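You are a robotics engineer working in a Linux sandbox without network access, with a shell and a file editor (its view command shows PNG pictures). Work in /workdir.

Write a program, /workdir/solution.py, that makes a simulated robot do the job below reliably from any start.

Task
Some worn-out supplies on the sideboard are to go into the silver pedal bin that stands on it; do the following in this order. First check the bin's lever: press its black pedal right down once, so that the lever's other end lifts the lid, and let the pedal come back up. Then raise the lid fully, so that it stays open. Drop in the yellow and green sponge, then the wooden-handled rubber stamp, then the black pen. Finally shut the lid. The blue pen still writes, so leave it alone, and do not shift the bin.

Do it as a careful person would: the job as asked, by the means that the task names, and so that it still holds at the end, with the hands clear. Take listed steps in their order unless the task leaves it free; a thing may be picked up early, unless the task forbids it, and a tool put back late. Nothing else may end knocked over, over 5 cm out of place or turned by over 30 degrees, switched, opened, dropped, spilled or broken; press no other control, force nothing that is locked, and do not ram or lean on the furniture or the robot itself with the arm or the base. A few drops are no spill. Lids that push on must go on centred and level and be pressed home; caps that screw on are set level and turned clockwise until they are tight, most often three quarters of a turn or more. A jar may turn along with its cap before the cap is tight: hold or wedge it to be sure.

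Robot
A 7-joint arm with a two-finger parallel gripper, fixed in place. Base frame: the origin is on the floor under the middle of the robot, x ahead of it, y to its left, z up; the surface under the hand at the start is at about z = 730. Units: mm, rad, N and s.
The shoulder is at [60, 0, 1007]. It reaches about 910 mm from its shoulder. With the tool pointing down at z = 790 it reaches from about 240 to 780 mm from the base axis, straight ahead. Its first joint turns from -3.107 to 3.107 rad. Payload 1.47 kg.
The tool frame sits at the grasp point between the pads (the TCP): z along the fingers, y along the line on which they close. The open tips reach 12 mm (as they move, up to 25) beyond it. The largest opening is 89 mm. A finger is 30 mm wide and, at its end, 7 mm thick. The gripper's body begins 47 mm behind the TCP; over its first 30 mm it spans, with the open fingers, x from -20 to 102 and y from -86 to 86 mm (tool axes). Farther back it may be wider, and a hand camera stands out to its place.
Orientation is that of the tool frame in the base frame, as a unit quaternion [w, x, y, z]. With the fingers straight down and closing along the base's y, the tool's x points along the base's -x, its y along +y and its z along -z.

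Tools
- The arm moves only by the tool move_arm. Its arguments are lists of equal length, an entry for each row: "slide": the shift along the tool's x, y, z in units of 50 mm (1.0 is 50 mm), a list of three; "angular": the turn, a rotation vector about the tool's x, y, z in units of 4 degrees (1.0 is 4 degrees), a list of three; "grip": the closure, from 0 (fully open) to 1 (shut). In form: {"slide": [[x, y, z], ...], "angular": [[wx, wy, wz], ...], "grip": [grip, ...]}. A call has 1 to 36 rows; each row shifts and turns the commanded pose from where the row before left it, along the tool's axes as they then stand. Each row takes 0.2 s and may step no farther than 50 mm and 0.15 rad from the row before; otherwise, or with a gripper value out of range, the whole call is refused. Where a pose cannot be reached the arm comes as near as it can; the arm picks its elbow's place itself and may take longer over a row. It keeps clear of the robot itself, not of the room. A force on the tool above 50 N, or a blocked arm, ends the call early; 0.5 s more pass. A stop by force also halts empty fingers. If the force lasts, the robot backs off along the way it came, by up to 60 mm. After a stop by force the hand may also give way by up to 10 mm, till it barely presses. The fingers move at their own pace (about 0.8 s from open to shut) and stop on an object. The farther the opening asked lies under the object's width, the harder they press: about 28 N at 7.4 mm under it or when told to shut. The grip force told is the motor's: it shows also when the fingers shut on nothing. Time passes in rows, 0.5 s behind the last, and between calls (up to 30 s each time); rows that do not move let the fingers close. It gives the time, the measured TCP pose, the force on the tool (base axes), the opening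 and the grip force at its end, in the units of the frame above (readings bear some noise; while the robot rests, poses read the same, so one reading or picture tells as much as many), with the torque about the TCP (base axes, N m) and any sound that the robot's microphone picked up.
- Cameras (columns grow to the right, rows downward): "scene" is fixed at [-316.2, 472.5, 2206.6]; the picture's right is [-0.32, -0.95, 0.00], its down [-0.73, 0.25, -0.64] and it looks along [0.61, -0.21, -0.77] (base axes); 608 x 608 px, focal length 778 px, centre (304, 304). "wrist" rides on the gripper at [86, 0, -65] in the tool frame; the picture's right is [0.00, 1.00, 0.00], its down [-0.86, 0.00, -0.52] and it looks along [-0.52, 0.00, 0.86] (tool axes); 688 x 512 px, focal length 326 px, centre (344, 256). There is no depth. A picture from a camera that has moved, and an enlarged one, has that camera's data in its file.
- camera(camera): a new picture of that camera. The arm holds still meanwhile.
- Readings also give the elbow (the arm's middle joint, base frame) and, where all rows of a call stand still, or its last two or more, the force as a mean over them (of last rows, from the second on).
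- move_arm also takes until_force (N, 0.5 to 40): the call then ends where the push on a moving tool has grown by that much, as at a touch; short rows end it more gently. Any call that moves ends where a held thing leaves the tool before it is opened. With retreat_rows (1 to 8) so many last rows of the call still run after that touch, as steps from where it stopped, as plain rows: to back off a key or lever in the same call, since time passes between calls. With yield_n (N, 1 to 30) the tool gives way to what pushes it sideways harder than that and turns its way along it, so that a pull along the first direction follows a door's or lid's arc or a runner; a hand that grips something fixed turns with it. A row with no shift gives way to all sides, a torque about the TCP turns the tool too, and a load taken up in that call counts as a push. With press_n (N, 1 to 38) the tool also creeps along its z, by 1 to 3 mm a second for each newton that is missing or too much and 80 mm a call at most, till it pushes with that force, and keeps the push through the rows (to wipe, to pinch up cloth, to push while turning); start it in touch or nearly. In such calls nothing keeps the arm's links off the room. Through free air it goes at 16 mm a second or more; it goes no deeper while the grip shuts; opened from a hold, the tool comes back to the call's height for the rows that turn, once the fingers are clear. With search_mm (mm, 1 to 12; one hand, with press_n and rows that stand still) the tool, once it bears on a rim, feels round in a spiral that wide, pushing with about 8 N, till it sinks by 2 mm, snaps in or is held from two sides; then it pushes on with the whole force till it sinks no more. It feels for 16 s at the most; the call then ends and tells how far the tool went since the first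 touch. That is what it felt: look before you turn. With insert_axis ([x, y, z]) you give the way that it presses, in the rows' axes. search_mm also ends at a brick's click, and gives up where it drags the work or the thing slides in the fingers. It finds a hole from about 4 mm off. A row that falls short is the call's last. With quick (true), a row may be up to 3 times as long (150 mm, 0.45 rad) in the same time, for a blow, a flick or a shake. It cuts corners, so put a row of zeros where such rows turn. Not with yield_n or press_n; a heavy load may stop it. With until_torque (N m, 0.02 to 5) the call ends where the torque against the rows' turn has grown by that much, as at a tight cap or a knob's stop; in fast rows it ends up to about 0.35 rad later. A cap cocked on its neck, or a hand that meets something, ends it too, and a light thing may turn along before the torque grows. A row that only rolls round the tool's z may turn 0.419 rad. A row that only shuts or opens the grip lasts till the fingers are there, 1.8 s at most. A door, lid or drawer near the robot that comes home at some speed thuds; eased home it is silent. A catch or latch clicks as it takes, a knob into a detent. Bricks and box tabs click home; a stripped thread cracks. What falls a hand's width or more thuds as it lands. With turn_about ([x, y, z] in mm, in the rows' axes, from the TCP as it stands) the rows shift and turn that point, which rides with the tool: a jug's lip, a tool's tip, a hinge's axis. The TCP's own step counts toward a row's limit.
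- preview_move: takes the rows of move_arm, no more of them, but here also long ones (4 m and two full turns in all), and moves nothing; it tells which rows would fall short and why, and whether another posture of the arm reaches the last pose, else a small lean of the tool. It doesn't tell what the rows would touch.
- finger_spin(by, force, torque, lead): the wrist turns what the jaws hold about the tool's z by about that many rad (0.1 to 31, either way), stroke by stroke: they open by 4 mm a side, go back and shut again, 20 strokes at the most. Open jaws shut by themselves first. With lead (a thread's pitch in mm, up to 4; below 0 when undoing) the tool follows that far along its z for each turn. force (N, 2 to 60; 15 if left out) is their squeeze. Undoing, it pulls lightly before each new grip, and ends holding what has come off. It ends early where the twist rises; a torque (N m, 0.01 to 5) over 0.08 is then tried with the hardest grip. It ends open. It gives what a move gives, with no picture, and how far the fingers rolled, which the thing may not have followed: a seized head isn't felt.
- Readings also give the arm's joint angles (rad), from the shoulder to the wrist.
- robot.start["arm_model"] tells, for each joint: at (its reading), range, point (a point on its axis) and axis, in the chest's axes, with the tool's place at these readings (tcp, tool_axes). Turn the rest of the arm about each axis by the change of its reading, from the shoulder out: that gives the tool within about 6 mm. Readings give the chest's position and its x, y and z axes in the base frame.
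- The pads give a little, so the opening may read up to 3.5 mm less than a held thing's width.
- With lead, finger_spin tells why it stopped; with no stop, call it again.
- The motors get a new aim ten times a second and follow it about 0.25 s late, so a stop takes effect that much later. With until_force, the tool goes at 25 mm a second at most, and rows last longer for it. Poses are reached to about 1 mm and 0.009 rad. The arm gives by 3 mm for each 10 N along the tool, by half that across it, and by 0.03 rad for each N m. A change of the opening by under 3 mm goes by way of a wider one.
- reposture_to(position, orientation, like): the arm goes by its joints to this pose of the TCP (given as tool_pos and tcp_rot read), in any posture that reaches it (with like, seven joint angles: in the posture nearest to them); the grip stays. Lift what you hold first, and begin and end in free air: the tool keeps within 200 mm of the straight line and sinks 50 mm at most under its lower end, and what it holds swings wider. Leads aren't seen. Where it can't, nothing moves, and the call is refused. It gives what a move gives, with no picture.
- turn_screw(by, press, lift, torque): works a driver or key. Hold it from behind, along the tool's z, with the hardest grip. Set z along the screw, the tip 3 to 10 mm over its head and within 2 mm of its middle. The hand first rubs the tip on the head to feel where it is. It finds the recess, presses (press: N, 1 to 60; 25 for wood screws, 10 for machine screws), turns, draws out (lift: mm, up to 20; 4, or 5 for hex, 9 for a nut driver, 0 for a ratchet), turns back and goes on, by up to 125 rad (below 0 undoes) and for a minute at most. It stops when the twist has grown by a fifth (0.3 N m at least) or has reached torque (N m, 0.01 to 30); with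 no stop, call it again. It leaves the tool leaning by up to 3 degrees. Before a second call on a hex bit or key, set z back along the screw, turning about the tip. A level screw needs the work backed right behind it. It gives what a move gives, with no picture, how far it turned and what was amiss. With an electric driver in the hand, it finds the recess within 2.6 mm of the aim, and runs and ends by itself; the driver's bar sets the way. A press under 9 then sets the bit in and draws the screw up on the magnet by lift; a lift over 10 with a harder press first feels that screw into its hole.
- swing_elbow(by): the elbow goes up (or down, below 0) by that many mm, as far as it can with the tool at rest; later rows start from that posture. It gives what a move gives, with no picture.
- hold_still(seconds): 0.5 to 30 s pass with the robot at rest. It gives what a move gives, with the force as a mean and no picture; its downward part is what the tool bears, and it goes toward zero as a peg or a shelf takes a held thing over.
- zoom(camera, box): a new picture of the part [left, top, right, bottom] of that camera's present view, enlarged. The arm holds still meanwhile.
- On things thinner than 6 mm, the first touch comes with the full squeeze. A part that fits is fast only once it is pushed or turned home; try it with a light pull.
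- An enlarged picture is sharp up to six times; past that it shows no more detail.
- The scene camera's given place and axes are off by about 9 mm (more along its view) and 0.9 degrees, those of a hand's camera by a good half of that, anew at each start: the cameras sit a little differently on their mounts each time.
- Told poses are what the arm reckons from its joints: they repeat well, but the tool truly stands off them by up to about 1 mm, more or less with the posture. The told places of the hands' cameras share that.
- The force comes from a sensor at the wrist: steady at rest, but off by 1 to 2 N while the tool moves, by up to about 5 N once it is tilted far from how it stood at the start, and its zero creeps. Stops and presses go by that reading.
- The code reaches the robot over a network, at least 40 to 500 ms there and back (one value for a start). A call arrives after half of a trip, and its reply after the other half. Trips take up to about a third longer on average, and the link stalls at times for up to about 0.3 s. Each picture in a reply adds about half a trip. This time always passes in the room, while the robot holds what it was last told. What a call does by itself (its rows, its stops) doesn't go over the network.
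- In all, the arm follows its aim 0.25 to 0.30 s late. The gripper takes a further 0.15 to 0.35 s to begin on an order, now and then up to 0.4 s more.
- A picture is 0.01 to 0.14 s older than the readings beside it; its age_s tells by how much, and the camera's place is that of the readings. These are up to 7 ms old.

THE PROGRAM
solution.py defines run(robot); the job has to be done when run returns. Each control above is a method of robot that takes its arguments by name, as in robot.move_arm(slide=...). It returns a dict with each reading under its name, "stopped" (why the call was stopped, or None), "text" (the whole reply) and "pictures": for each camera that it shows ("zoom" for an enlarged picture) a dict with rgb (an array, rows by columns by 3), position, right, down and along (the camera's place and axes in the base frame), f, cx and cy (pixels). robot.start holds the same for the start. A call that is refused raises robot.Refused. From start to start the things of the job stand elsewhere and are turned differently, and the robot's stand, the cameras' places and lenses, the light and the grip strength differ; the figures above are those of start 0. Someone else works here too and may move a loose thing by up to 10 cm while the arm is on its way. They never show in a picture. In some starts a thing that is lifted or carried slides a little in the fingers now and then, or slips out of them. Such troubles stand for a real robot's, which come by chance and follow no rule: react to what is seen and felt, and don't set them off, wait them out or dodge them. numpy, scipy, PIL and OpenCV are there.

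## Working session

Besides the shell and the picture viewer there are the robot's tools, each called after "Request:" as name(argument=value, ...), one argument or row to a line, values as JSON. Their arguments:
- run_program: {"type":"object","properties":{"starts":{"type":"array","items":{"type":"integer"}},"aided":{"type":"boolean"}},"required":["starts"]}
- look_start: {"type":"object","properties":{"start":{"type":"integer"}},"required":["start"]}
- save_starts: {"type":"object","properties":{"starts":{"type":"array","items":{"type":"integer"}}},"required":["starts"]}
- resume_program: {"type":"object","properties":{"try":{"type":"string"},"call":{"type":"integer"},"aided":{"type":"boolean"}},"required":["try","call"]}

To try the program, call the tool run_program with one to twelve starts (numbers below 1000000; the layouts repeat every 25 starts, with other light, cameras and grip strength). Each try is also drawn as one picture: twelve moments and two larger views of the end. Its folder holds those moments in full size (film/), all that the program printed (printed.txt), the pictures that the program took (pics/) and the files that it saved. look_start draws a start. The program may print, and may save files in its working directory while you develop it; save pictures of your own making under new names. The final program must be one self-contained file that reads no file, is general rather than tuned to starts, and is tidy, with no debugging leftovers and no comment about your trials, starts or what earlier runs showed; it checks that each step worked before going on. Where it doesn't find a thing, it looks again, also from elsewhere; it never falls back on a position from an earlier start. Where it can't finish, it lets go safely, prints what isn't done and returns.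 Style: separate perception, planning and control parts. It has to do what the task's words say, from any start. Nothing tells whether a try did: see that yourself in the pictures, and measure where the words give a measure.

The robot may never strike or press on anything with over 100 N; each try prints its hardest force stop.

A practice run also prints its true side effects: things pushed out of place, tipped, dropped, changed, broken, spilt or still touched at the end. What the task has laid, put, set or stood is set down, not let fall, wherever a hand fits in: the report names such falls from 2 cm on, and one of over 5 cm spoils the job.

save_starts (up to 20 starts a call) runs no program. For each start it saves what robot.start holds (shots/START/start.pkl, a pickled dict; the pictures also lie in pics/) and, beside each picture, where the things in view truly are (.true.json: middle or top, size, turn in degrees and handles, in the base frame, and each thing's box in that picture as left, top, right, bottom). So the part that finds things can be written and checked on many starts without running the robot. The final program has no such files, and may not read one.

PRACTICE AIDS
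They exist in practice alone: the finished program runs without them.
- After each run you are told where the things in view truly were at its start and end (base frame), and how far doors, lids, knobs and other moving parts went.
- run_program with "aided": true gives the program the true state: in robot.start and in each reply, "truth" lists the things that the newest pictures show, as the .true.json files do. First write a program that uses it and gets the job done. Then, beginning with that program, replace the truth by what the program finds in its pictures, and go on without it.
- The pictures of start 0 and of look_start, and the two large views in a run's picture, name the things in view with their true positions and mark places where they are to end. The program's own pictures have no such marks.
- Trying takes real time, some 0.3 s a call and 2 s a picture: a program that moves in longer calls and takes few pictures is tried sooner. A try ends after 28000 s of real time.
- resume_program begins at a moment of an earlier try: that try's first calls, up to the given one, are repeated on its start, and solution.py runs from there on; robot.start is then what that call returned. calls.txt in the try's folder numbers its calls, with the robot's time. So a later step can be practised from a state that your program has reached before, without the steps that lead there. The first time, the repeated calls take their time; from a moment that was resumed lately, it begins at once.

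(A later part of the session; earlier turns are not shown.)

Request:
run_program(
  starts=[123,116,4,129,140,141,131,126,107,108],
)

```text
start 123: the program ran to its end; ended at 254 s after 102 calls; force stops 0; side effects: none; picture: runs/013_start123/film.png
truly, at the start (base frame, mm): pedal middle [490.0, 250.0, 769.0], turned to -0.0 degrees (shut 0.0, open 6.0); pedal bin lid middle [639.0, 250.0, 1093.0], turned to -0.0 degrees (shut 0.0, open 94.0); sponge middle [510.0, 40.0, 746.0]; pedal bin middle [640.0, 250.0, 902.0], turned -90.0 degrees; rubber stamp middle [650.0, 40.0, 769.0], turned 90.0 degrees; pen middle [491.0, 425.0, 735.0], turned 90.0 degrees
truly, at the end (base frame, mm): pedal middle [490.0, 250.0, 769.0], turned to -0.0 degrees (shut 0.0, open 6.0); pedal bin lid middle [639.0, 250.0, 1093.0], turned to -0.0 degrees (shut 0.0, open 94.0); pedal bin middle [640.0, 250.0, 902.0], turned -90.0 degrees
truly, parts that move: pedal turns from 0 (shut) to 6 (open) degrees: -0 at the start, -0 to 6.4 on the way, -0 at the end; pedal bin lid turns from 0 (shut) to 94 (open) degrees: -0 at the start, -0 to 94 on the way, -0 at the end; right sideboard door turns from 0 (shut) to 108 (open) degrees: 0 at the start, 0 to 0 on the way, 0 at the end; left supply cupboard door turns from 0 (shut) to 108 (open) degrees: 0 at the start, 0 to 0 on the way, 0 at the end; parcel scale tare button slides from 0 (shut) to 2 (open) mm: -0 at the start, -0 to -0 on the way, -0 at the end

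start 116: the program ran to its end; ended at 256 s after 102 calls; force stops 0; side effects: none; picture: runs/013_start116/film.png
truly, at the start (base frame, mm): pedal middle [629.0, 148.0, 769.0], turned to -0.0 degrees (shut 0.0, open 6.0); pedal bin lid middle [735.0, 43.0, 1093.0], turned to -0.0 degrees (shut 0.0, open 94.0); sponge middle [495.0, -14.0, 746.0]; pedal bin middle [735.0, 42.0, 902.0], turned -135.0 degrees; rubber stamp middle [594.0, -113.0, 769.0], turned 45.0 degrees; pen middle [754.0, 271.0, 735.0], turned 45.0 degrees
truly, at the end (base frame, mm): pedal middle [630.0, 149.0, 769.0], turned to -0.0 degrees (shut 0.0, open 6.0); pedal bin lid middle [735.0, 43.0, 1093.0], turned to -0.0 degrees (shut 0.0, open 94.0); pedal bin middle [736.0, 42.0, 902.0], turned -135.0 degrees
truly, parts that move: pedal turns from 0 (shut) to 6 (open) degrees: -0 at the start, -0 to 6.4 on the way, -0 at the end; pedal bin lid turns from 0 (shut) to 94 (open) degrees: -0 at the start, -0 to 94 on the way, -0 at the end; right sideboard door turns from 0 (shut) to 108 (open) degrees: 0 at the start, 0 to 0 on the way, 0 at the end; left supply cupboard door turns from 0 (shut) to 108 (open) degrees: 0 at the start, 0 to 0 on the way, 0 at the end; parcel scale tare button slides from 0 (shut) to 2 (open) mm: -0 at the start, -0 to -0 on the way, -0 at the end

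start 4: the program ran to its end; ended at 256 s after 102 calls; force stops 0; side effects: none; picture: runs/013_start4/film.png
truly, at the start (base frame, mm): pedal middle [629.0, 148.0, 769.0], turned to -0.0 degrees (shut 0.0, open 6.0); pedal bin lid middle [735.0, 43.0, 1093.0], turned to -0.0 degrees (shut 0.0, open 94.0); sponge middle [495.0, -14.0, 746.0]; pedal bin middle [735.0, 42.0, 902.0], turned -135.0 degrees; rubber stamp middle [594.0, -113.0, 769.0], turned 45.0 degrees; pen middle [754.0, 271.0, 735.0], turned 45.0 degrees
truly, at the end (base frame, mm): pedal middle [630.0, 149.0, 769.0], turned to -0.0 degrees (shut 0.0, open 6.0); pedal bin lid middle [735.0, 43.0, 1093.0], turned to -0.0 degrees (shut 0.0, open 94.0); pedal bin middle [736.0, 42.0, 902.0], turned -135.0 degrees
truly, parts that move: pedal turns from 0 (shut) to 6 (open) degrees: -0 at the start, -0 to 6.2 on the way, -0 at the end; pedal bin lid turns from 0 (shut) to 94 (open) degrees: -0 at the start, -0 to 94 on the way, -0 at the end; right sideboard door turns from 0 (shut) to 108 (open) degrees: 0 at the start, 0 to 0 on the way, 0 at the end; left supply cupboard door turns from 0 (shut) to 108 (open) degrees: 0 at the start, 0 to 0 on the way, 0 at the end; parcel scale tare button slides from 0 (shut) to 2 (open) mm: -0 at the start, -0 to -0 on the way, -0 at the end

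start 129: the program ran to its end; ended at 254 s after 102 calls; force stops 0; side effects: none; picture: runs/013_start129/film.png
truly, at the start (base frame, mm): pedal middle [629.0, 148.0, 769.0], turned to -0.0 degrees (shut 0.0, open 6.0); pedal bin lid middle [735.0, 43.0, 1093.0], turned to -0.0 degrees (shut 0.0, open 94.0); sponge middle [495.0, -14.0, 746.0]; pedal bin middle [735.0, 42.0, 902.0], turned -135.0 degrees; rubber stamp middle [594.0, -113.0, 769.0], turned 45.0 degrees; pen middle [754.0, 271.0, 735.0], turned 45.0 degrees
truly, at the end (base frame, mm): pedal middle [630.0, 149.0, 769.0], turned to -0.0 degrees (shut 0.0, open 6.0); pedal bin lid middle [735.0, 43.0, 1093.0], turned to -0.0 degrees (shut 0.0, open 94.0); pedal bin middle [736.0, 42.0, 902.0], turned -135.0 degrees
truly, parts that move: pedal turns from 0 (shut) to 6 (open) degrees: -0 at the start, -0 to 6.3 on the way, -0 at the end; pedal bin lid turns from 0 (shut) to 94 (open) degrees: -0 at the start, -0 to 94 on the way, -0 at the end; right sideboard door turns from 0 (shut) to 108 (open) degrees: 0 at the start, 0 to 0 on the way, 0 at the end; left supply cupboard door turns from 0 (shut) to 108 (open) degrees: 0 at the start, 0 to 0 on the way, 0 at the end

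start 140: the program ran to its end; ended at 272 s after 102 calls; force stops 0; side effects: none; picture: runs/013_start140/film.png
truly, at the start (base frame, mm): pedal middle [629.0, 148.0, 769.0], turned to -0.0 degrees (shut 0.0, open 6.0); pedal bin lid middle [735.0, 43.0, 1093.0], turned to -0.0 degrees (shut 0.0, open 94.0); sponge middle [495.0, -14.0, 746.0]; pedal bin middle [735.0, 42.0, 902.0], turned -135.0 degrees; rubber stamp middle [594.0, -113.0, 769.0], turned 45.0 degrees; pen middle [754.0, 271.0, 735.0], turned 45.0 degrees
truly, at the end (base frame, mm): pedal middle [629.0, 149.0, 769.0], turned to -0.0 degrees (shut 0.0, open 6.0); pedal bin lid middle [735.0, 43.0, 1093.0], turned to -0.0 degrees (shut 0.0, open 94.0); pedal bin middle [735.0, 42.0, 902.0], turned -135.0 degrees
truly, parts that move: pedal turns from 0 (shut) to 6 (open) degrees: -0 at the start, -0 to 6.4 on the way, -0 at the end; pedal bin lid turns from 0 (shut) to 94 (open) degrees: -0 at the start, -0 to 94 on the way, -0 at the end; right sideboard door turns from 0 (shut) to 108 (open) degrees: 0 at the start, 0 to 0 on the way, 0 at the end; left supply cupboard door turns from 0 (shut) to 108 (open) degrees: 0 at the start, 0 to 0 on the way, 0 at the end; parcel scale tare button slides from 0 (shut) to 2 (open) mm: -0 at the start, -0 to -0 on the way, -0 at the end

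start 141: the program ran to its end; ended at 250 s after 102 calls; force stops 0; side effects: none; picture: runs/013_start141/film.png
truly, at the start (base frame, mm): pedal middle [629.0, 148.0, 769.0], turned to -0.0 degrees (shut 0.0, open 6.0); pedal bin lid middle [735.0, 43.0, 1093.0], turned to -0.0 degrees (shut 0.0, open 94.0); sponge middle [495.0, -14.0, 746.0]; pedal bin middle [735.0, 42.0, 902.0], turned -135.0 degrees; rubber stamp middle [594.0, -113.0, 769.0], turned 45.0 degrees; pen middle [754.0, 271.0, 735.0], turned 45.0 degrees
truly, at the end (base frame, mm): pedal middle [630.0, 149.0, 769.0], turned to -0.0 degrees (shut 0.0, open 6.0); pedal bin lid middle [735.0, 43.0, 1093.0], turned to -0.0 degrees (shut 0.0, open 94.0); pedal bin middle [736.0, 42.0, 902.0], turned -135.0 degrees
truly, parts that move: pedal turns from 0 (shut) to 6 (open) degrees: -0 at the start, -0 to 6.3 on the way, -0 at the end; pedal bin lid turns from 0 (shut) to 94 (open) degrees: -0 at the start, -0 to 94 on the way, -0 at the end; right sideboard door turns from 0 (shut) to 108 (open) degrees: 0 at the start, 0 to 0 on the way, 0 at the end; left supply cupboard door turns from 0 (shut) to 108 (open) degrees: 0 at the start, 0 to 0 on the way, 0 at the end; parcel scale tare button slides from 0 (shut) to 2 (open) mm: -0 at the start, -0 to -0 on the way, -0 at the end

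start 131: the program ran to its end; ended at 267 s after 106 calls; force stops 0; side effects: none; picture: runs/013_start131/film.png
truly, at the start (base frame, mm): pedal middle [559.0, -64.0, 769.0], turned to -0.0 degrees (shut 0.0, open 6.0); pedal bin lid middle [664.0, -169.0, 1093.0], turned to -0.0 degrees (shut 0.0, open 94.0); sponge middle [424.0, -226.0, 746.0]; pedal bin middle [665.0, -170.0, 902.0], turned -135.0 degrees; rubber stamp middle [523.0, -325.0, 769.0], turned 45.0 degrees; pen middle [683.0, 59.0, 735.0], turned 45.0 degrees
truly, at the end (base frame, mm): pedal middle [559.0, -64.0, 769.0], turned to -0.0 degrees (shut 0.0, open 6.0); pedal bin lid middle [664.0, -169.0, 1093.0], turned to -0.0 degrees (shut 0.0, open 94.0); pedal bin middle [665.0, -170.0, 902.0], turned -135.0 degrees
truly, parts that move: pedal turns from 0 (shut) to 6 (open) degrees: -0 at the start, -0 to 6.4 on the way, -0 at the end; pedal bin lid turns from 0 (shut) to 94 (open) degrees: -0 at the start, -0 to 94 on the way, -0 at the end; right sideboard door turns from 0 (shut) to 108 (open) degrees: 0 at the start, 0 to 0 on the way, 0 at the end; left supply cupboard door turns from 0 (shut) to 108 (open) degrees: 0 at the start, 0 to 0 on the way, 0 at the end; parcel scale tare button slides from 0 (shut) to 2 (open) mm: -0 at the start, -0 to -0 on the way, -0 at the end

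start 126: the program ran to its end; ended at 273 s after 106 calls; force stops 0; side effects: none; picture: runs/013_start126/film.png
truly, at the start (base frame, mm): pedal middle [440.0, 250.0, 769.0], turned to -0.0 degrees (shut 0.0, open 6.0); pedal bin lid middle [589.0, 250.0, 1093.0], turned to -0.0 degrees (shut 0.0, open 94.0); sponge middle [460.0, 40.0, 746.0]; pedal bin middle [590.0, 250.0, 902.0], turned -90.0 degrees; rubber stamp middle [600.0, 40.0, 769.0], turned 90.0 degrees; pen middle [441.0, 425.0, 735.0], turned 90.0 degrees
truly, at the end (base frame, mm): pedal middle [440.0, 250.0, 769.0], turned to -0.0 degrees (shut 0.0, open 6.0); pedal bin lid middle [589.0, 250.0, 1093.0], turned to -0.0 degrees (shut 0.0, open 94.0); pedal bin middle [590.0, 250.0, 902.0], turned -90.0 degrees
truly, parts that move: pedal turns from 0 (shut) to 6 (open) degrees: -0 at the start, -0 to 6.3 on the way, -0 at the end; pedal bin lid turns from 0 (shut) to 94 (open) degrees: -0 at the start, -0 to 94 on the way, -0 at the end; right sideboard door turns from 0 (shut) to 108 (open) degrees: 0 at the start, 0 to 0 on the way, 0 at the end; left supply cupboard door turns from 0 (shut) to 108 (open) degrees: 0 at the start, 0 to 0 on the way, 0 at the end

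start 107: the program ran to its end; ended at 254 s after 105 calls; force stops 0; side effects: none; picture: runs/013_start107/film.png
truly, at the start (base frame, mm): pedal middle [390.0, 300.0, 769.0], turned to -0.0 degrees (shut 0.0, open 6.0); pedal bin lid middle [539.0, 300.0, 1093.0], turned to -0.0 degrees (shut 0.0, open 94.0); sponge middle [410.0, 90.0, 746.0]; pedal bin middle [540.0, 300.0, 902.0], turned -90.0 degrees; rubber stamp middle [550.0, 90.0, 769.0], turned 90.0 degrees; pen middle [391.0, 475.0, 735.0], turned 90.0 degrees
truly, at the end (base frame, mm): pedal middle [390.0, 300.0, 769.0], turned to -0.0 degrees (shut 0.0, open 6.0); pedal bin lid middle [539.0, 300.0, 1093.0], turned to -0.0 degrees (shut 0.0, open 94.0); pedal bin middle [540.0, 300.0, 902.0], turned -90.0 degrees
truly, parts that move: pedal turns from 0 (shut) to 6 (open) degrees: -0 at the start, -0 to 6.3 on the way, -0 at the end; pedal bin lid turns from 0 (shut) to 94 (open) degrees: -0 at the start, -0 to 94 on the way, -0 at the end; right sideboard door turns from 0 (shut) to 108 (open) degrees: 0 at the start, 0 to 0 on the way, 0 at the end; left supply cupboard door turns from 0 (shut) to 108 (open) degrees: 0 at the start, 0 to 0 on the way, 0 at the end

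start 108: the program ran to its end; ended at 295 s after 113 calls; force stops 0; side effects: none; picture: runs/013_start108/film.png
truly, at the start (base frame, mm): pedal middle [390.0, 300.0, 769.0], turned to -0.0 degrees (shut 0.0, open 6.0); pedal bin lid middle [539.0, 300.0, 1093.0], turned to -0.0 degrees (shut 0.0, open 94.0); sponge middle [410.0, 90.0, 746.0]; pedal bin middle [540.0, 300.0, 902.0], turned -90.0 degrees; rubber stamp middle [550.0, 90.0, 769.0], turned 90.0 degrees; pen middle [391.0, 475.0, 735.0], turned 90.0 degrees
truly, at the end (base frame, mm): pedal middle [390.0, 300.0, 769.0], turned to -0.0 degrees (shut 0.0, open 6.0); pedal bin lid middle [539.0, 300.0, 1093.0], turned to -0.0 degrees (shut 0.0, open 94.0); pedal bin middle [540.0, 300.0, 902.0], turned -90.0 degrees
truly, parts that move: pedal turns from 0 (shut) to 6 (open) degrees: -0 at the start, -0 to 6.4 on the way, -0 at the end; pedal bin lid turns from 0 (shut) to 94 (open) degrees: -0 at the start, -0 to 94 on the way, -0 at the end; right sideboard door turns from 0 (shut) to 108 (open) degrees: 0 at the start, 0 to 0 on the way, 0 at the end; left supply cupboard door turns from 0 (shut) to 108 (open) degrees: 0 at the start, 0 to 0 on the way, 0 at the end
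```

```bash
cd /workdir; python3 rep.py runs/013_* | grep -v "step=0.15"; grep -h "Grip(" runs/013_start{116,4,129,140,141}/log.txt | grep -v "along=0" | cut -c1-110
```

```text
## runs/013_start107 
    Job.pick_up [1.4s] ==== ('rubber stamp',) -> False
    Job.search [0.6s] ==== ('rubber stamp',) -> True
    lid ['94.0', '93.5', 'None', '0.0'] widths ['0.0', '23.9', '0.0', '31.2', '0.0', '9.9', '0.0']
## runs/013_start108 
    5 Eyes.still_there [0.0s] False
    Job.pick_up [2.1s] ==== ('black pen',) -> False
    Job.search [0.3s] ==== ('black pen',) -> True
    lid ['94.5', '94.5', 'None', '0.0'] widths ['0.0', '22.8', '0.0', '31.2', '0.0', '10.0', '0.0']
## runs/013_start116 
    5 Planner.rank [1.4s] 22 plans best 20.1 Grip(yaw=-45, lean_y=36, lean_x=0, along=-25)
    lid ['94.0', '94.0', 'None', '0.0'] widths ['0.0', '25.7', '0.0', '29.9', '0.0', '10.0', '0.0']
## runs/013_start123 
    lid ['94.0', '94.0', 'None', '0.0'] widths ['0.0', '22.4', '0.0', '31.2', '0.0', '10.0', '0.0']
## runs/013_start126 
    Job.pick_up [1.5s] ==== ('rubber stamp',) -> False
    Job.search [0.6s] ==== ('rubber stamp',) -> True
    lid ['94.0', '94.0', 'None', '0.0'] widths ['0.0', '23.1', '0.0', '31.4', '0.0', '9.9', '0.0']
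## runs/013_start129 
    lid ['94.0', '94.0', 'None', '0.0'] widths ['0.0', '27.9', '0.0', '30.0', '0.0', '10.1', '0.0']
## runs/013_start131 
    Job.pick_up [1.3s] ==== ('rubber stamp',) -> False
    Job.search [0.4s] ==== ('rubber stamp',) -> True
    lid ['94.0', '94.0', 'None', '0.0'] widths ['0.0', '24.0', '0.0', '30.0', '0.0', '10.8', '0.0']
## runs/013_start140 
    lid ['94.0', '94.0', 'None', '0.0'] widths ['0.0', '23.5', '0.0', '29.9', '0.0', '9.9', '0.0']
## runs/013_start141 
    lid ['94.0', '94.0', 'None', '0.0'] widths ['0.0', '23.1', '0.0', '29.9', '0.0', '9.9', '0.0']
## runs/013_start4 
    6 Arm.move [0.0s] n=3 step=1.5 {'until_force': 8.0} -> None t=246.2 at [ 634.4  141.5 1089.4] w=46.4 F=[-0.8, -1.1, 2.9] ['heard: thud']
    lid ['94.0', '94.0', 'None', '0.0'] widths ['0.0', '22.7', '0.0', '30.0', '0.0', '10.0', '0.0']
Planner.rank [1.4s] 22 plans best 20.1 Grip(yaw=-45, lean_y=36, lean_x=0, along=-25)
Planner.rank [0.1s] 4 plans best 2.2 Grip(yaw=-45, lean_y=36, lean_x=0, along=-25)
Planner.rank [1.3s] 18 plans best 19.5 Grip(yaw=-45, lean_y=36, lean_x=0, along=-25)
Planner.rank [0.1s] 4 plans best 2.9 Grip(yaw=-45, lean_y=36, lean_x=0, along=-25)
Planner.rank [1.1s] 21 plans best 20.0 Grip(yaw=135, lean_y=36, lean_x=0, along=25)
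Planner.rank [0.1s] 4 plans best 2.5 Grip(yaw=135, lean_y=36, lean_x=0, along=25)
Planner.rank [1.1s] 21 plans best 19.6 Grip(yaw=-45, lean_y=36, lean_x=0, along=-25)
Planner.rank [0.1s] 4 plans best 3.1 Grip(yaw=-45, lean_y=36, lean_x=0, along=-25)
Planner.rank [1.1s] 22 plans best 18.7 Grip(yaw=-30, lean_y=36, lean_x=-5, along=-25)
Planner.rank [0.1s] 4 plans best 3.7 Grip(yaw=-30, lean_y=36, lean_x=-5, along=-25)
```

```bash
cd /workdir && ls && wc -l src/* && cat build.sh && cat src/a_common.py src/b_perception.py
```

```text
build.sh
cal.py
cal2.py
col.py
cover.py
data.py
ex1.py
ex2.py
ex3.py
ex4.py
fake.py
fit.py
geo.py
kin0.py
lib0.py
mos.py
my
old
ov.py
pic.py
pics
pk.py
rep.py
runs
shots
show.py
solution.py
src
start0
t1.py
t2.py
t3.py
t4.py
t5.py
t6.py
t7.py
  207 src/a_common.py
  452 src/b_perception.py
  511 src/c_planning.py
   87 src/d_control.py
  320 src/e_job.py
   40 src/z_debug.py
 1617 total
#!/bin/bash
cd /workdir/src
if [ "$1" = debug ]; then cat a_common.py b_perception.py c_planning.py d_control.py e_job.py z_debug.py > ../solution.py
else cat a_common.py b_perception.py c_planning.py d_control.py e_job.py > ../solution.py; fi
cd ..; python3 -c "import ast;ast.parse(open('solution.py').read())" && wc solution.py
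"""Pedal bin job: try the pedal, raise the lid, drop in sponge, stamp and black pen, shut the lid.

The parts, in this order: shapes and frames, perception, planning, control, the job.
Units are mm, rad, N and s. Places are in the robot's base frame unless said otherwise.
"""
import itertools
from dataclasses import dataclass, field, replace
from functools import partial

import cv2
import numpy as np
from scipy import ndimage, optimize
from scipy.spatial.transform import Rotation

# ======================================================================================
# Shapes and frames
# ======================================================================================

UP = np.array([0.0, 0.0, 1.0])
TABLE_Z = 730.0

# The bin, in its own frame: origin under its middle, x towards the pedal, z up.
BIN_RADIUS, BIN_HEIGHT = 123.0, 346.0
FOOT_BAND_TOP, RIM_BAND_BOTTOM = 27.5, 338.0      # the black bands round its foot and its rim
PEDAL_NEAR, PEDAL_FAR, PEDAL_HALF_WIDTH = 123.0, 175.0, 47.0
PEDAL_BOTTOM, PEDAL_TOP = 36.0, 43.0
PEDAL_TRAVEL = 27.0
HINGE = np.array([-125.0, 0.0, 346.5])
ROOM_BEHIND_BIN = 196.0       # a bin stands with its back to the wall: nothing goes farther back

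# The lid, in its own frame: origin on the hinge, x towards the tab, z out of its top.
LID_OPEN = np.radians(94.0)
LID_UNDERSIDE, LID_EDGE_TOP, LID_DOME_TOP = -2.0, 12.0, 34.0
TAB_NEAR, TAB_FAR, TAB_HALF_WIDTH = 248.0, 272.5, 35.5
TAB_BOTTOM, TAB_TOP = 1.0, 6.0

# The hand, in the tool frame.
FULL_OPENING = 88.7
FINGER_HALF_WIDTH, FINGER_THICKNESS = 15.0, 7.0
CAMERA_PLACE = np.array([86.0, 0.0, -65.0])
CAMERA_AXES = Rotation.from_euler("zy", [90.0, -31.1], degrees=True).as_matrix()    # right, down, along


class JobFailed(Exception):
    """A step could not be done or confirmed."""


def unit(vector):
    vector = np.asarray(vector, float)
    return vector / np.linalg.norm(vector, axis=-1, keepdims=True)


def heading(angle):
    return np.array([np.cos(angle), np.sin(angle), 0.0])


def turn(rotation_vector):
    return Rotation.from_rotvec(rotation_vector).as_matrix()


def turn_between(first, second):
    """Rotation vector, in the axes of `first`, that turns it into `second`."""
    return Rotation.from_matrix(first.T @ second).as_rotvec()


def tool_axes(pointing, closing):
    """Tool orientation whose fingers point along `pointing` and close as near to `closing` as can be."""
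    z = unit(pointing)
    y = unit(closing - z * (closing @ z))
    return np.column_stack([np.cross(y, z), y, z])


def tip_reach(opening):
    """How far the fingertips stand beyond the TCP: they ride on 55 mm parallel links."""
    return np.sqrt(55.0 ** 2 - (opening / 2 - 8.9) ** 2) - 30.0


LONGEST_REACH = tip_reach(17.8)


@dataclass(frozen=True)
class Pose:
    place: np.ndarray
    axes: np.ndarray

    def to_base(self, points):
        return np.asarray(points, float) @ self.axes.T + self.place

    def to_local(self, points):
        return (np.asarray(points, float) - self.place) @ self.axes

    def shifted(self, shift):
        return Pose(self.place + shift, self.axes)

    def backed_off(self, distance):
        return self.shifted(-distance * self.axes[:, 2])


@dataclass(frozen=True)
class Bin:
    x: float
    y: float
    yaw: float
    lid: float = 0.0

    @property
    def frame(self):
        return Pose(np.array([self.x, self.y, TABLE_Z]), turn(UP * self.yaw))

    @property
    def front(self):
        return heading(self.yaw)

    @property
    def mouth(self):
        return np.array([self.x, self.y, TABLE_Z + BIN_HEIGHT])

    def lid_frame(self, angle=None):
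        angle = self.lid if angle is None else angle
        return Pose(self.frame.to_base(HINGE), self.frame.axes @ turn([0.0, -angle, 0.0]))


@dataclass(frozen=True)
class Rest:
    """One way in which a thing can lie, in a frame on the table under the spot where it is gripped."""
    parts: tuple          # the corner points of each convex part
    grip_height: float    # of the spot over the table
    grip_depth: float     # how far the fingertips go past the spot, if the table lets them
    grip_width: float     # along the frame's y, on which the fingers close
    any_way_round: bool = False

    @property
    def thin(self):
        return self.grip_width < 20


@dataclass(frozen=True)
class Item:
    name: str
    rest: Rest
    x: float
    y: float
    yaw: float
    match: float = 1.0

    @property
    def frame(self):
        return Pose(np.array([self.x, self.y, TABLE_Z]), turn(UP * self.yaw))

    @property
    def points(self):
        return self.frame.to_base(np.vstack(self.rest.parts))

    def distance_to(self, other):
        return np.hypot(other.x - self.x, other.y - self.y)

    def as_corrected_by(self, other):
        """This item at the place of a later sighting of it; None if that is more than a small correction."""
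        turned = (other.yaw - self.yaw + np.pi / 2) % np.pi - np.pi / 2
        if other.rest is not self.rest or self.distance_to(other) > 20 or abs(turned) > 0.2:
            return None
        return replace(other, yaw=self.yaw + turned)


def box_corners(low, high):
    return np.array(list(itertools.product(*zip(low, high))), float)


def ring(radius, height, count=12):
    angles = np.linspace(0, 2 * np.pi, count, endpoint=False)
    return np.column_stack([radius * np.cos(angles), radius * np.sin(angles), np.full(count, height)])


def sponge_rests():
    def rest(length, width, height):
        block = box_corners([-length / 2, -width / 2, 0], [length / 2, width / 2, height])
        return Rest((block,), height - 16.0, 11.0, width)
    return rest(90, 60, 32), rest(90, 32, 60), rest(60, 32, 90)


def stamp_rests():
    knob_height, knob_radius = 62.0, 15.0
    foot = box_corners([-30, -15, 1], [30, 15, 16])
    neck = np.vstack([ring(7, 16), ring(6, 36)])
    knob = np.vstack([ring(6, 36)] + [ring(knob_radius * np.cos(a), knob_height + knob_radius * np.sin(a))
                                      for a in np.radians([-25, 0, 25, 50, 75])])

    def lying(tipping):
        parts = [(part - [0, 0, knob_height]) @ tipping.T for part in (foot, neck, knob)]
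        lift = -np.vstack(parts)[:, 2].min()
        return Rest(tuple(part + [0, 0, lift] for part in parts), lift, 14.0, 2 * knob_radius)

    standing = Rest((foot, neck, knob), knob_height, 22.0, 2 * knob_radius, any_way_round=True)
    on_long_side = lying(turn([0, np.pi / 2, 0]) @ turn([0, 0, np.pi / 2]))
    on_short_side = lying(turn([0, np.radians(107), 0]))
    return standing, on_long_side, on_short_side


def pen_rests():
    barrel = np.vstack([ring(radius, along, 8) for radius, along in ((1, -66), (5, -56), (5, 56), (1, 66))])
    return (Rest((barrel[:, [2, 0, 1]] + [0, 0, 5],), 5.0, 5.0, 10.0),)


SPONGE, STAMP, PEN = "sponge", "rubber stamp", "black pen"
RESTS = {SPONGE: sponge_rests(), STAMP: stamp_rests(), PEN: pen_rests()}


# ======================================================================================
# Perception
# ======================================================================================

MOUNT_DOUBT = np.array([4.0, 4.0, 5.0, 0.007, 0.007, 0.007, 0.01])    # shift, turn and focal length
LEAST_CONTRAST = 0.2
LEAST_BIN_MATCH = 0.5
LEAST_ITEM_MATCH = {SPONGE: 0.75, STAMP: 0.62, PEN: 0.58}
SEARCH_RADIUS = 550.0         # round the bin, for the items


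@dataclass(frozen=True)
class View:
    """A picture with its camera. Those of the hand's camera also tell where the tool and the fingers were."""
    rgb: np.ndarray
    grey: np.ndarray
    camera: Pose
    focal: float
    centre: np.ndarray
    tool: Pose = None
    opening: float = None

    @classmethod
    def of(cls, picture, opening=None):
        camera = Pose(np.array(picture["position"], float),
                      np.column_stack([picture[axis] for axis in ("right", "down", "along")]))
        rgb = cv2.GaussianBlur(np.asarray(picture["rgb"], np.float32), (0, 0), 0.9)
        view = cls(rgb, rgb.mean(2), camera, picture["f"], np.array([picture["cx"], picture["cy"]]) - 0.5)
        if opening is None:
            return view
        axes = camera.axes @ CAMERA_AXES.T
        return replace(view, tool=Pose(camera.place - axes @ CAMERA_PLACE, axes), opening=min(opening, FULL_OPENING))

    def remounted(self, error):
        """The view with the hand camera's mounting error taken into account."""
        if self.tool is None:
            return self
        camera = Pose(self.camera.place + self.tool.axes @ error[:3], self.camera.axes @ turn(error[3:6]))
        return replace(self, camera=camera, focal=self.focal * (1 + error[6]))

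    def project(self, points):
        local = self.camera.to_local(points)
        return local[..., :2] / np.maximum(local[..., 2:], 1e-3) * self.focal + self.centre

    def on_level(self, pixels, z):
        """The points at height `z` that the pixels show."""
        rays = np.insert((pixels - self.centre) / self.focal, 2, 1.0, -1) @ self.camera.axes.T
        return self.camera.place + rays * (z - self.camera.place[2]) / np.minimum(rays[..., 2:], -1e-3)

    def outline(self, solid):
        """The corners of a convex solid's outline in the picture, cut off where it reaches behind the camera."""
        depth = self.camera.to_local(solid)[:, 2:] - 8.0
        ahead = depth[:, 0] > 0
        if not ahead.any():
            return np.full((3, 2), -1e4)
        share = depth[ahead, None] / (depth[ahead, None] - depth[None, ~ahead])
        cuts = solid[ahead, None] + share * (solid[None, ~ahead] - solid[ahead, None])
        return cv2.convexHull(self.project(np.vstack([solid[ahead], cuts.reshape(-1, 3)])).astype(np.float32))[:, 0]

    def cover(self, solids, window=None):
        """Mask of the pixels that convex solids cover, in the whole picture or in a window of slices."""
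        rows, columns = window or np.s_[0:self.grey.shape[0], 0:self.grey.shape[1]]
        mask = np.zeros((rows.stop - rows.start, columns.stop - columns.start), np.uint8)
        for solid in solids:
            corners = (self.outline(solid) - [columns.start, rows.start]) * 8
            cv2.fillConvexPoly(mask, corners.round().astype(np.int32), 1, cv2.LINE_8, 3)
        return mask > 0

    def hand(self):
        """Convex solids round the fingers and their links."""
        if self.tool is None:
            return []
        half, tip = self.opening / 2, tip_reach(self.opening)
        boxes = [([-17, half - 2, tip - 40], [17, half + 10, tip + 2]),
                 ([-17, half - 2, tip - 50], [19, half + 18, tip - 16]),
                 ([-20, half - 12, -60], [22, half + 34, tip - 36])]
        return [self.tool.to_base(box_corners(*box) * [1, side, 1]) for box in boxes for side in (1, -1)]


def pick(image, pixels, outside=np.nan):
    """The image's values at the pixels."""
    columns, rows = np.moveaxis(np.clip(pixels, -1, 1e4).round().astype(int), -1, 0)
    inside = (columns >= 0) & (rows >= 0) & (columns < image.shape[1]) & (rows < image.shape[0])
    return np.where(inside, image[rows * inside, columns * inside], outside)


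def contrast(dark, light):
    """How much darker the first values are than the second, up to a cap; 0 where either is missing."""
    return np.nan_to_num(np.clip((light - dark) / (light + 10), -0.2, 0.45))


# ---- Edges between dark and light, for the bin and the fingers ----

@dataclass(frozen=True)
class Edges:
    """Points on a model's edges, each with the direction in the picture that leads from dark to light."""
    points: np.ndarray
    normals: np.ndarray

    def only(self, keep):
        return Edges(self.points[keep], self.normals[keep])

    def contrast_at(self, view, pixels):
        return contrast(pick(view.grey, pixels - 3 * self.normals), pick(view.grey, pixels + 3 * self.normals))

    def find(self, view, pixels, reach):
        """How far along its normal each edge lies from its pixel; nan where there is none within `reach`."""
        steps = np.arange(-reach - 3, reach + 3.1, 0.5)
        spots = pixels[:, None] + self.normals[:, None] * steps[:, None]
        grey = ndimage.map_coordinates(view.grey, [spots[..., 1], spots[..., 0]], order=1, mode="nearest")
        slope, jump = grey[:, 8:-4] - grey[:, 4:-8], contrast(grey[:, :-12], grey[:, 12:])
        steps = steps[6:-6]
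        best = np.argmax(slope * np.maximum(jump, 0) * np.exp(-0.5 * (steps / reach) ** 2), 1)
        found = (jump[np.arange(len(best)), best] > LEAST_CONTRAST) & (best > 0) & (best < len(steps) - 1)
        return np.where(found, steps[best], np.nan)


def line_edges(view, frame, points, along, dark_side):
    """Edges through points in a frame, with the directions in which they run and in which it is dark."""
    pixels, ahead, dark = (view.project(frame.to_base(points + step)) for step in (0, along, dark_side))
    normals = unit((ahead - pixels)[:, ::-1] * [1, -1] + 1e-9)
    return Edges(points, normals * np.where(np.sum(normals * (dark - pixels), 1) > 0, -1, 1)[:, None])


def outline_edges(view, frame, solid):
    """The outline of a dark convex solid in a frame."""
    pixels = view.project(frame.to_base(solid))
    first = cv2.convexHull(pixels.astype(np.float32), returnPoints=False)[:, 0]
    sides = solid[np.roll(first, -1)] - solid[first]
    counts = (np.linalg.norm(sides, axis=1) / 5).astype(int)
    counts[counts < 3] = 0
    shares = np.concatenate([(np.arange(count) + 0.5) / max(count, 1) for count in counts])[:, None]
    along = np.repeat(sides, counts, 0)
    points = np.repeat(solid[first], counts, 0) + shares * along
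    return line_edges(view, frame, points, unit(along), unit(solid.mean(0) - points))


def finger_edges(view):
    """The outlines of the open fingers' ends, in the tool frame."""
    wide, half, tip = FINGER_HALF_WIDTH, view.opening / 2, tip_reach(view.opening) - 1.0
    outer = half + FINGER_THICKNESS
    lines = np.array([[[wide, outer, tip - 14], [wide, outer, tip - 2], [0, -1, 0]],
                      [[wide, outer - 1, tip - 0.5], [wide, outer - 4, tip - 0.5], [0, 0, -1]],
                      [[wide - 4, half, tip], [4 - wide, half, tip], [0, 0, -1]],
                      [[-wide, half, tip - 5], [-wide, half, tip - 28], [1, 0, 0]]])
    start, end, dark_side = np.repeat(np.vstack([lines, lines * [1, -1, 1]]), 6, 0).transpose(1, 0, 2)
< truncated lines 403-428 >
...ations=3, border_value=1)
    return edges.only(~pick(hidden, view.project(frame.to_base(edges.points)), True))


def bin_edges(view, bin_):
    """The edges in sight of the pedal, of the foot's band and of the rim's band, in the bin's frame."""
    body, pedal, tab, _ = bin_solids(bin_)
    eye, outward = bin_.frame.to_local(view.camera.place), ring(1.0, 0.0, 90)
    parts = [in_sight(view, bin_.frame, outline_edges(view, bin_.frame, PEDAL), [body])]
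    for height, dark_side in ((FOOT_BAND_TOP, -UP), (RIM_BAND_BOTTOM, UP)):
        points = outward * BIN_RADIUS + UP * height
        band = line_edges(view, bin_.frame, points, np.cross(UP, outward), dark_side)
        parts.append(in_sight(view, bin_.frame, band.only(np.sum(outward * unit(eye - points), 1) > 0.12), [pedal, tab]))
    return parts


def fit_edges(views, bin_, mount, reaches):
    """Adjust the bin's place and the camera's mounting error till their edges fall on those in the views."""
    def unpack(values):
        return replace(bin_, x=values[0], y=values[1], yaw=values[2]), values[3:]

    def misses(values):
        trial_bin, trial_mount = unpack(values)
        errors = [trial_mount / MOUNT_DOUBT, (values[:3] - first) / [30.0, 30.0, 0.3]]
        for view, on_bin, edges, targets in sightings:
            points = (trial_bin.frame if on_bin else view.tool).to_base(edges.points)
            errors.append(np.sum((view.remounted(trial_mount).project(points) - targets) * edges.normals, 1))
        return np.concatenate(errors)

    first = np.array([bin_.x, bin_.y, bin_.yaw])
    for reach in reaches:
        sightings = []
        for raw in views:
            view = raw.remounted(mount)
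            parts = [(True, edges) for edges in bin_edges(view, bin_)]
            for on_bin, edges in parts + ([] if view.tool is None else [(False, finger_edges(view))]):
                pixels = view.project((bin_.frame if on_bin else view.tool).to_base(edges.points))
                offsets = edges.find(view, pixels, reach)
                found = np.isfinite(offsets)
                sightings.append((raw, on_bin, edges.only(found), (pixels + edges.normals * offsets[:, None])[found]))
        result = optimize.least_squares(misses, np.r_[bin_.x, bin_.y, bin_.yaw, mount], loss="soft_l1",
                                        f_scale=reach / 6, x_scale=np.r_[4.0, 4.0, 0.03, MOUNT_DOUBT], max_nfev=8)
        bin_, mount = unpack(result.x)
    return bin_, mount


def bin_match(view, bin_):
    """The share of the bin's edges that the view shows where they should be: for the pedal, and for the bands."""
    hits = [np.abs(edges.find(view, view.project(bin_.frame.to_base(edges.points)), 4)) < 2.1
            for edges in bin_edges(view, bin_)]
    return [part.sum() / max(len(part), 10) for part in (hits[0], np.concatenate(hits[1:]))]


def mount_from_fingers(view):
    """A first guess at the camera's mounting error, from where the fingers stand in its picture."""
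    edges = finger_edges(view)
    shifts = np.array(list(itertools.product(np.arange(-15.0, 15.1, 1.5), repeat=3)))
    pixels = view.project(view.tool.to_base(edges.points - shifts[:, None]))
    scores = edges.contrast_at(view, pixels).mean(1) - 0.002 * np.linalg.norm(shifts, axis=1)
    return np.append(shifts[np.argmax(scores)], np.zeros(4))


def bin_guesses(view, count=4):
    """The likeliest places of the bin anywhere in reach, from its two dark bands and its dark pedal."""
    grey = np.where(view.cover(view.hand()), np.nan, view.grey)
    darkest = np.where(np.isnan(grey), np.nan, ndimage.minimum_filter(view.grey, 3))

    def at(image, centres, angles, radius, height):
        spots = np.stack([radius * np.cos(angles), radius * np.sin(angles), 0 * angles + TABLE_Z + height], -1)
        return pick(image, view.project(centres + spots))

    centres = np.array(list(itertools.product(np.arange(100.0, 1000, 6), np.arange(-900.0, 900, 6), [0.0])))[:, None]
    to_eye = view.camera.place - centres
    facing = np.arctan2(to_eye[..., 1], to_eye[..., 0]) + np.radians(np.arange(-56, 57, 14))
    foot = contrast(at(darkest, centres, facing, BIN_RADIUS, FOOT_BAND_TOP / 2),
                    np.minimum(at(grey, centres, facing, BIN_RADIUS, FOOT_BAND_TOP + 22),
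                               at(grey, centres, facing, BIN_RADIUS + 22, 0.0)))
    rim = contrast(at(darkest, centres, facing, BIN_RADIUS, RIM_BAND_BOTTOM + 4),
                   at(grey, centres, facing, BIN_RADIUS, RIM_BAND_BOTTOM - 25))
    bands = foot.mean(1) + 0.6 * rim.mean(1)
    likely = np.argsort(-bands)[:1500]

    yaws = np.radians(np.arange(0, 360, 3))[:, None]
    tread = np.array([[x, y] for x in (PEDAL_NEAR + 14, PEDAL_FAR - 10) for y in (-34, 0, 34)])
    beside = np.array([[PEDAL_FAR + 22, y] for y in (-34, 0, 34)] + [[PEDAL_FAR - 14, y] for y in (-64, 64)])
    dark, light = (at(grey, centres[likely, None], yaws + np.arctan2(spots[:, 1], spots[:, 0]),
                      np.hypot(*spots.T), PEDAL_TOP) for spots in (tread, beside))
    scores = bands[likely, None] + contrast(dark.max(2, keepdims=True), light).mean(2)

    guesses = []
    for index in np.argsort(-scores.max(1)):
        x, y, _ = centres[likely[index], 0]
        if len(guesses) < count and all(np.hypot(x - other.x, y - other.y) > 40 for other in guesses):
            guesses.append(Bin(x, y, yaws[np.argmax(scores[index]), 0]))
    return guesses


# ---- The lid ----

def mouth_darkness(view, bin_, table_grey):
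    """The share of the bin's mouth that looks black, as it does with the lid up; None if too little is in sight."""
    spots = bin_.mouth + np.vstack([ring(radius, 0.0, 24) for radius in (40, 70, 95)])
    grey = pick(np.where(view.cover(view.hand()), np.nan, view.grey), view.project(spots))
    seen = np.isfinite(grey)
    if seen.mean() < 0.3 or unit(view.camera.place - bin_.mouth)[2] < 0.3:
        return None
    return np.mean(grey[seen] < 0.3 * table_grey)


def raised_lid_angle(view, bin_):
    """The angle of a lid that stands up, from its dark tab; None if that is not seen."""
    angles = np.radians(np.arange(70.0, 100.0, 0.5))
    scores = []
    for angle in angles:
        lid = bin_.lid_frame(angle)
        edges = outline_edges(view, lid, TAB)
        edges = in_sight(view, lid, edges.only(edges.points[:, 0] > TAB_NEAR + 2), [])
        scores.append(edges.contrast_at(view, view.project(lid.to_base(edges.points))).sum() / max(len(edges.points), 12))
    return angles[np.argmax(scores)] if max(scores) > LEAST_CONTRAST else None


# ---- The items ----

def table_colour(view, bin_):
    """The colour of the lit table before the bin, which is taken for white."""
    spots = np.vstack([ring(radius, 0.0, 60) for radius in (170, 200, 230)])
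    pixels = view.project(bin_.frame.to_base(spots[spots[:, 0] > 0]))
    free = ~pick(view.cover(view.hand() + bin_solids(bin_)), pixels, True)
    colours = np.column_stack([pick(view.rgb[..., channel], pixels[free]) for channel in range(3)])
    return np.median(colours[colours.sum(1) >= np.median(colours.sum(1))], 0)


def tints(view, white):
    """How much more red and how much more blue than green each pixel is, as logarithms."""
    logs = np.log(view.rgb * white[1] / white + 6)
    return logs[..., 0] - logs[..., 1], logs[..., 2] - logs[..., 1]


def colour_masks(view, white, name):
    """Masks of the pixels that have an item's colours. Black comes in grades, to part it from deep shadows."""
    red, blue = tints(view, white)
    if name == SPONGE:
        return [((red < -0.13) & (blue < -0.08)) | ((blue < -0.42) & (red < 0.2))]
    if name == STAMP:
        return [(red > 0.15) & (blue < -0.12) & (red + 0.3 * blue > 0.05)]
    surroundings = ndimage.grey_closing(view.grey, 45)
    return [view.grey < grade * surroundings for grade in (0.5, 0.37, 0.26)]


def blobs(mask):
    """The mask's patches, each joined across small gaps."""
    labels, count = ndimage.label(ndimage.binary_dilation(mask, iterations=4))
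    labels[~ndimage.binary_closing(mask, iterations=2)] = 0
    return [labels == label for label in 1 + np.flatnonzero(np.bincount(labels.ravel(), minlength=count + 1)[1:] > 60)]


def item_solids(item):
    return [item.frame.to_base(part) for part in item.rest.parts]


def fit_item(view, name, blob, visible, seed):
    """Lay the item on the table, in any of its rests, so that its outline agrees best with the blob."""
    rows, columns = np.nonzero(blob)
    pixels = np.column_stack([columns, rows]).astype(float)
    pad = int(np.ptp(pixels, axis=0).max())
    window = tuple(slice(max(0, spots.min() - pad), min(size, spots.max() + pad + 1))
                   for spots, size in zip((rows, columns), blob.shape))

    def overlap(item):
        outline = view.cover(item_solids(item), window) & visible[window]
        return np.sum(outline & blob[window]) / np.sum(outline | blob[window])

    def refined(item):
        def moved(step):
            return replace(item, x=item.x + 6 * step[0], y=item.y + 6 * step[1], yaw=item.yaw + 0.12 * step[2])
        result = optimize.minimize(lambda step: -overlap(moved(step)), np.zeros(3), method="Nelder-Mead", options={
            "initial_simplex": np.vstack([np.zeros(3), np.eye(3)]), "xatol": 0.04, "fatol": 0.003, "maxfev": 120})
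        return replace(moved(result.x), match=-result.fun)

    guesses = [] if seed is None else [seed]
    for rest in RESTS[name]:
        middle = np.vstack(rest.parts).mean(0)
        spots = view.on_level(pixels, TABLE_Z + middle[2])
        long_way = np.linalg.eigh(np.cov(spots[:, :2].T))[1][:, 1]
        for yaw in np.arctan2(long_way[1], long_way[0]) + np.radians(np.arange(0, 360, 30)):
            x, y, _ = spots.mean(0) - turn(UP * yaw) @ middle
            guesses.append(Item(name, rest, x, y, yaw))
    guesses.sort(key=overlap, reverse=True)
    best_of_each_rest = {id(guess.rest): guess for guess in reversed(guesses)}
    return max(map(refined, guesses[1:3] + list(best_of_each_rest.values())), key=lambda item: item.match)


def share_in_sight(view, item, visible):
    """How much of the item's outline lies in the picture and is not hidden."""
    solids = item_solids(item)
    height, width = visible.shape
    whole = view.cover(solids, np.s_[-height:2 * height, -width:2 * width])
    return np.sum(view.cover(solids) & visible) / max(whole.sum(), 1)


def is_black_pen(view, white, item, visible):
    """Whether it has no blue, and is much darker than the table at its sides and ends, unlike a gap or a shadow."""
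    def grey_along(first, last):
        return pick(grey, view.project(item.frame.to_base(np.linspace(first, last, 20))))

    grey = np.where(visible, view.grey, np.nan)
    middle, sides = (np.min([grey_along([-50, y, 5], [50, y, 5]) for y in ys], 0) for ys in ((-3, 0, 3), (-16, 16)))
    ratios = middle / sides
    ends = np.concatenate([grey_along([x, -10, 0], [x, 10, 0]) for x in (-82, 82)])
    red, blue = (tint[view.cover(item_solids(item)) & visible] for tint in tints(view, white))
    return (np.sum(ratios < 0.6) > 0.6 * np.isfinite(ratios).sum() and np.mean(blue - red > 0.25) < 0.06
            and np.isfinite(ends).any() and np.nanmin(ends) > 1.5 * np.nanmedian(middle))


class Eyes:
    """Makes sense of views, and learns on the way how the hand's camera sits on its mount."""

    def __init__(self, first_view):
        self.mount = mount_from_fingers(first_view)
        self.bin_views = []
        self.white = None

    def search_bin(self, view):
        """The bin's place from a view of any camera, or None."""
        guesses = bin_guesses(view.remounted(self.mount))
        fits = [fit_edges([view], guess, self.mount, (8, 4, 3)) for guess in guesses]
        matches = [min(bin_match(view.remounted(mount), bin_)) for bin_, mount in fits]
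        self.bin_views = []
        return fits[np.argmax(matches)][0] if max(matches) >= LEAST_BIN_MATCH else None

    def confirm_bin(self, view, bin_, with_pedal=True):
        """The bin's place made more exact with a view of the hand's camera, or None if it is not there."""
        views = self.bin_views[-4:] + [view]
        bin_, mount = fit_edges(views, bin_, self.mount, (12, 6, 3, 3))
        pedal, bands = bin_match(view.remounted(mount), bin_)
        if bands < LEAST_BIN_MATCH or (with_pedal and pedal < LEAST_BIN_MATCH):
            return None
        self.bin_views, self.mount = views, mount
        if self.white is None:
            self.white = table_colour(view.remounted(mount), bin_)
        return bin_

    def lid_angle(self, view, bin_):
        """0 for a shut lid, the angle of one that stands up, None if the view does not tell."""
        return 0.0 if self.mouth_looks_shut(view, bin_) else raised_lid_angle(view.remounted(self.mount), bin_)

    def mouth_looks_shut(self, view, bin_):
        darkness = mouth_darkness(view.remounted(self.mount), bin_, self.white.mean())
        return darkness is not None and darkness < 0.2

    def find_item(self, view, bin_, name, last_seen=None):
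        """Where the item lies on the table, or None. Of several likely places, those near its last one count more."""
        view = view.remounted(self.mount)
        visible = ~view.cover(view.hand() + bin_solids(bin_, 5.0))
        fits = [fit_item(view, name, blob, visible, last_seen) for mask in colour_masks(view, self.white, name)
                for blob in blobs(mask & visible) if self._could_be(view, bin_, name, blob)]
        found = [item for item in fits
                 if item.match >= LEAST_ITEM_MATCH[name] and share_in_sight(view, item, visible) > 0.6
                 and (name != PEN or is_black_pen(view, self.white, item, visible))]
        return max(found, key=lambda item: item.match - item.distance_to(last_seen or bin_) / 800, default=None)

    def still_there(self, view, item):
        """Whether the item's colours fill the place where it was seen."""
        view = view.remounted(self.mount)
        outline = view.cover(item_solids(item)) & ~view.cover(view.hand())
        mask = ndimage.binary_dilation(colour_masks(view, self.white, item.name)[0], iterations=8)
        return mask[outline].sum() >= 0.65 * outline.sum()

    @staticmethod
    def _could_be(view, bin_, name, blob):
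        """Whether a blob lies on the table near the bin, is seen steeply enough, and is of about the item's size."""
        rest = RESTS[name][0]
        place = view.on_level(np.array(ndimage.center_of_mass(blob))[::-1], TABLE_Z + rest.grip_height / 2)
        local = bin_.frame.to_local(place)
        if (np.hypot(local[0], local[1]) > SEARCH_RADIUS or local[0] < 20 - ROOM_BEHIND_BIN
                or unit(view.camera.place - place)[2] < 0.5):
            return False
        areas = [view.cover(item_solids(Item(name, rest, *place[:2], yaw))).sum() for yaw in (0, np.pi / 2)]
        return 0.3 * min(areas) < blob.sum() < 2.5 * max(areas)
```

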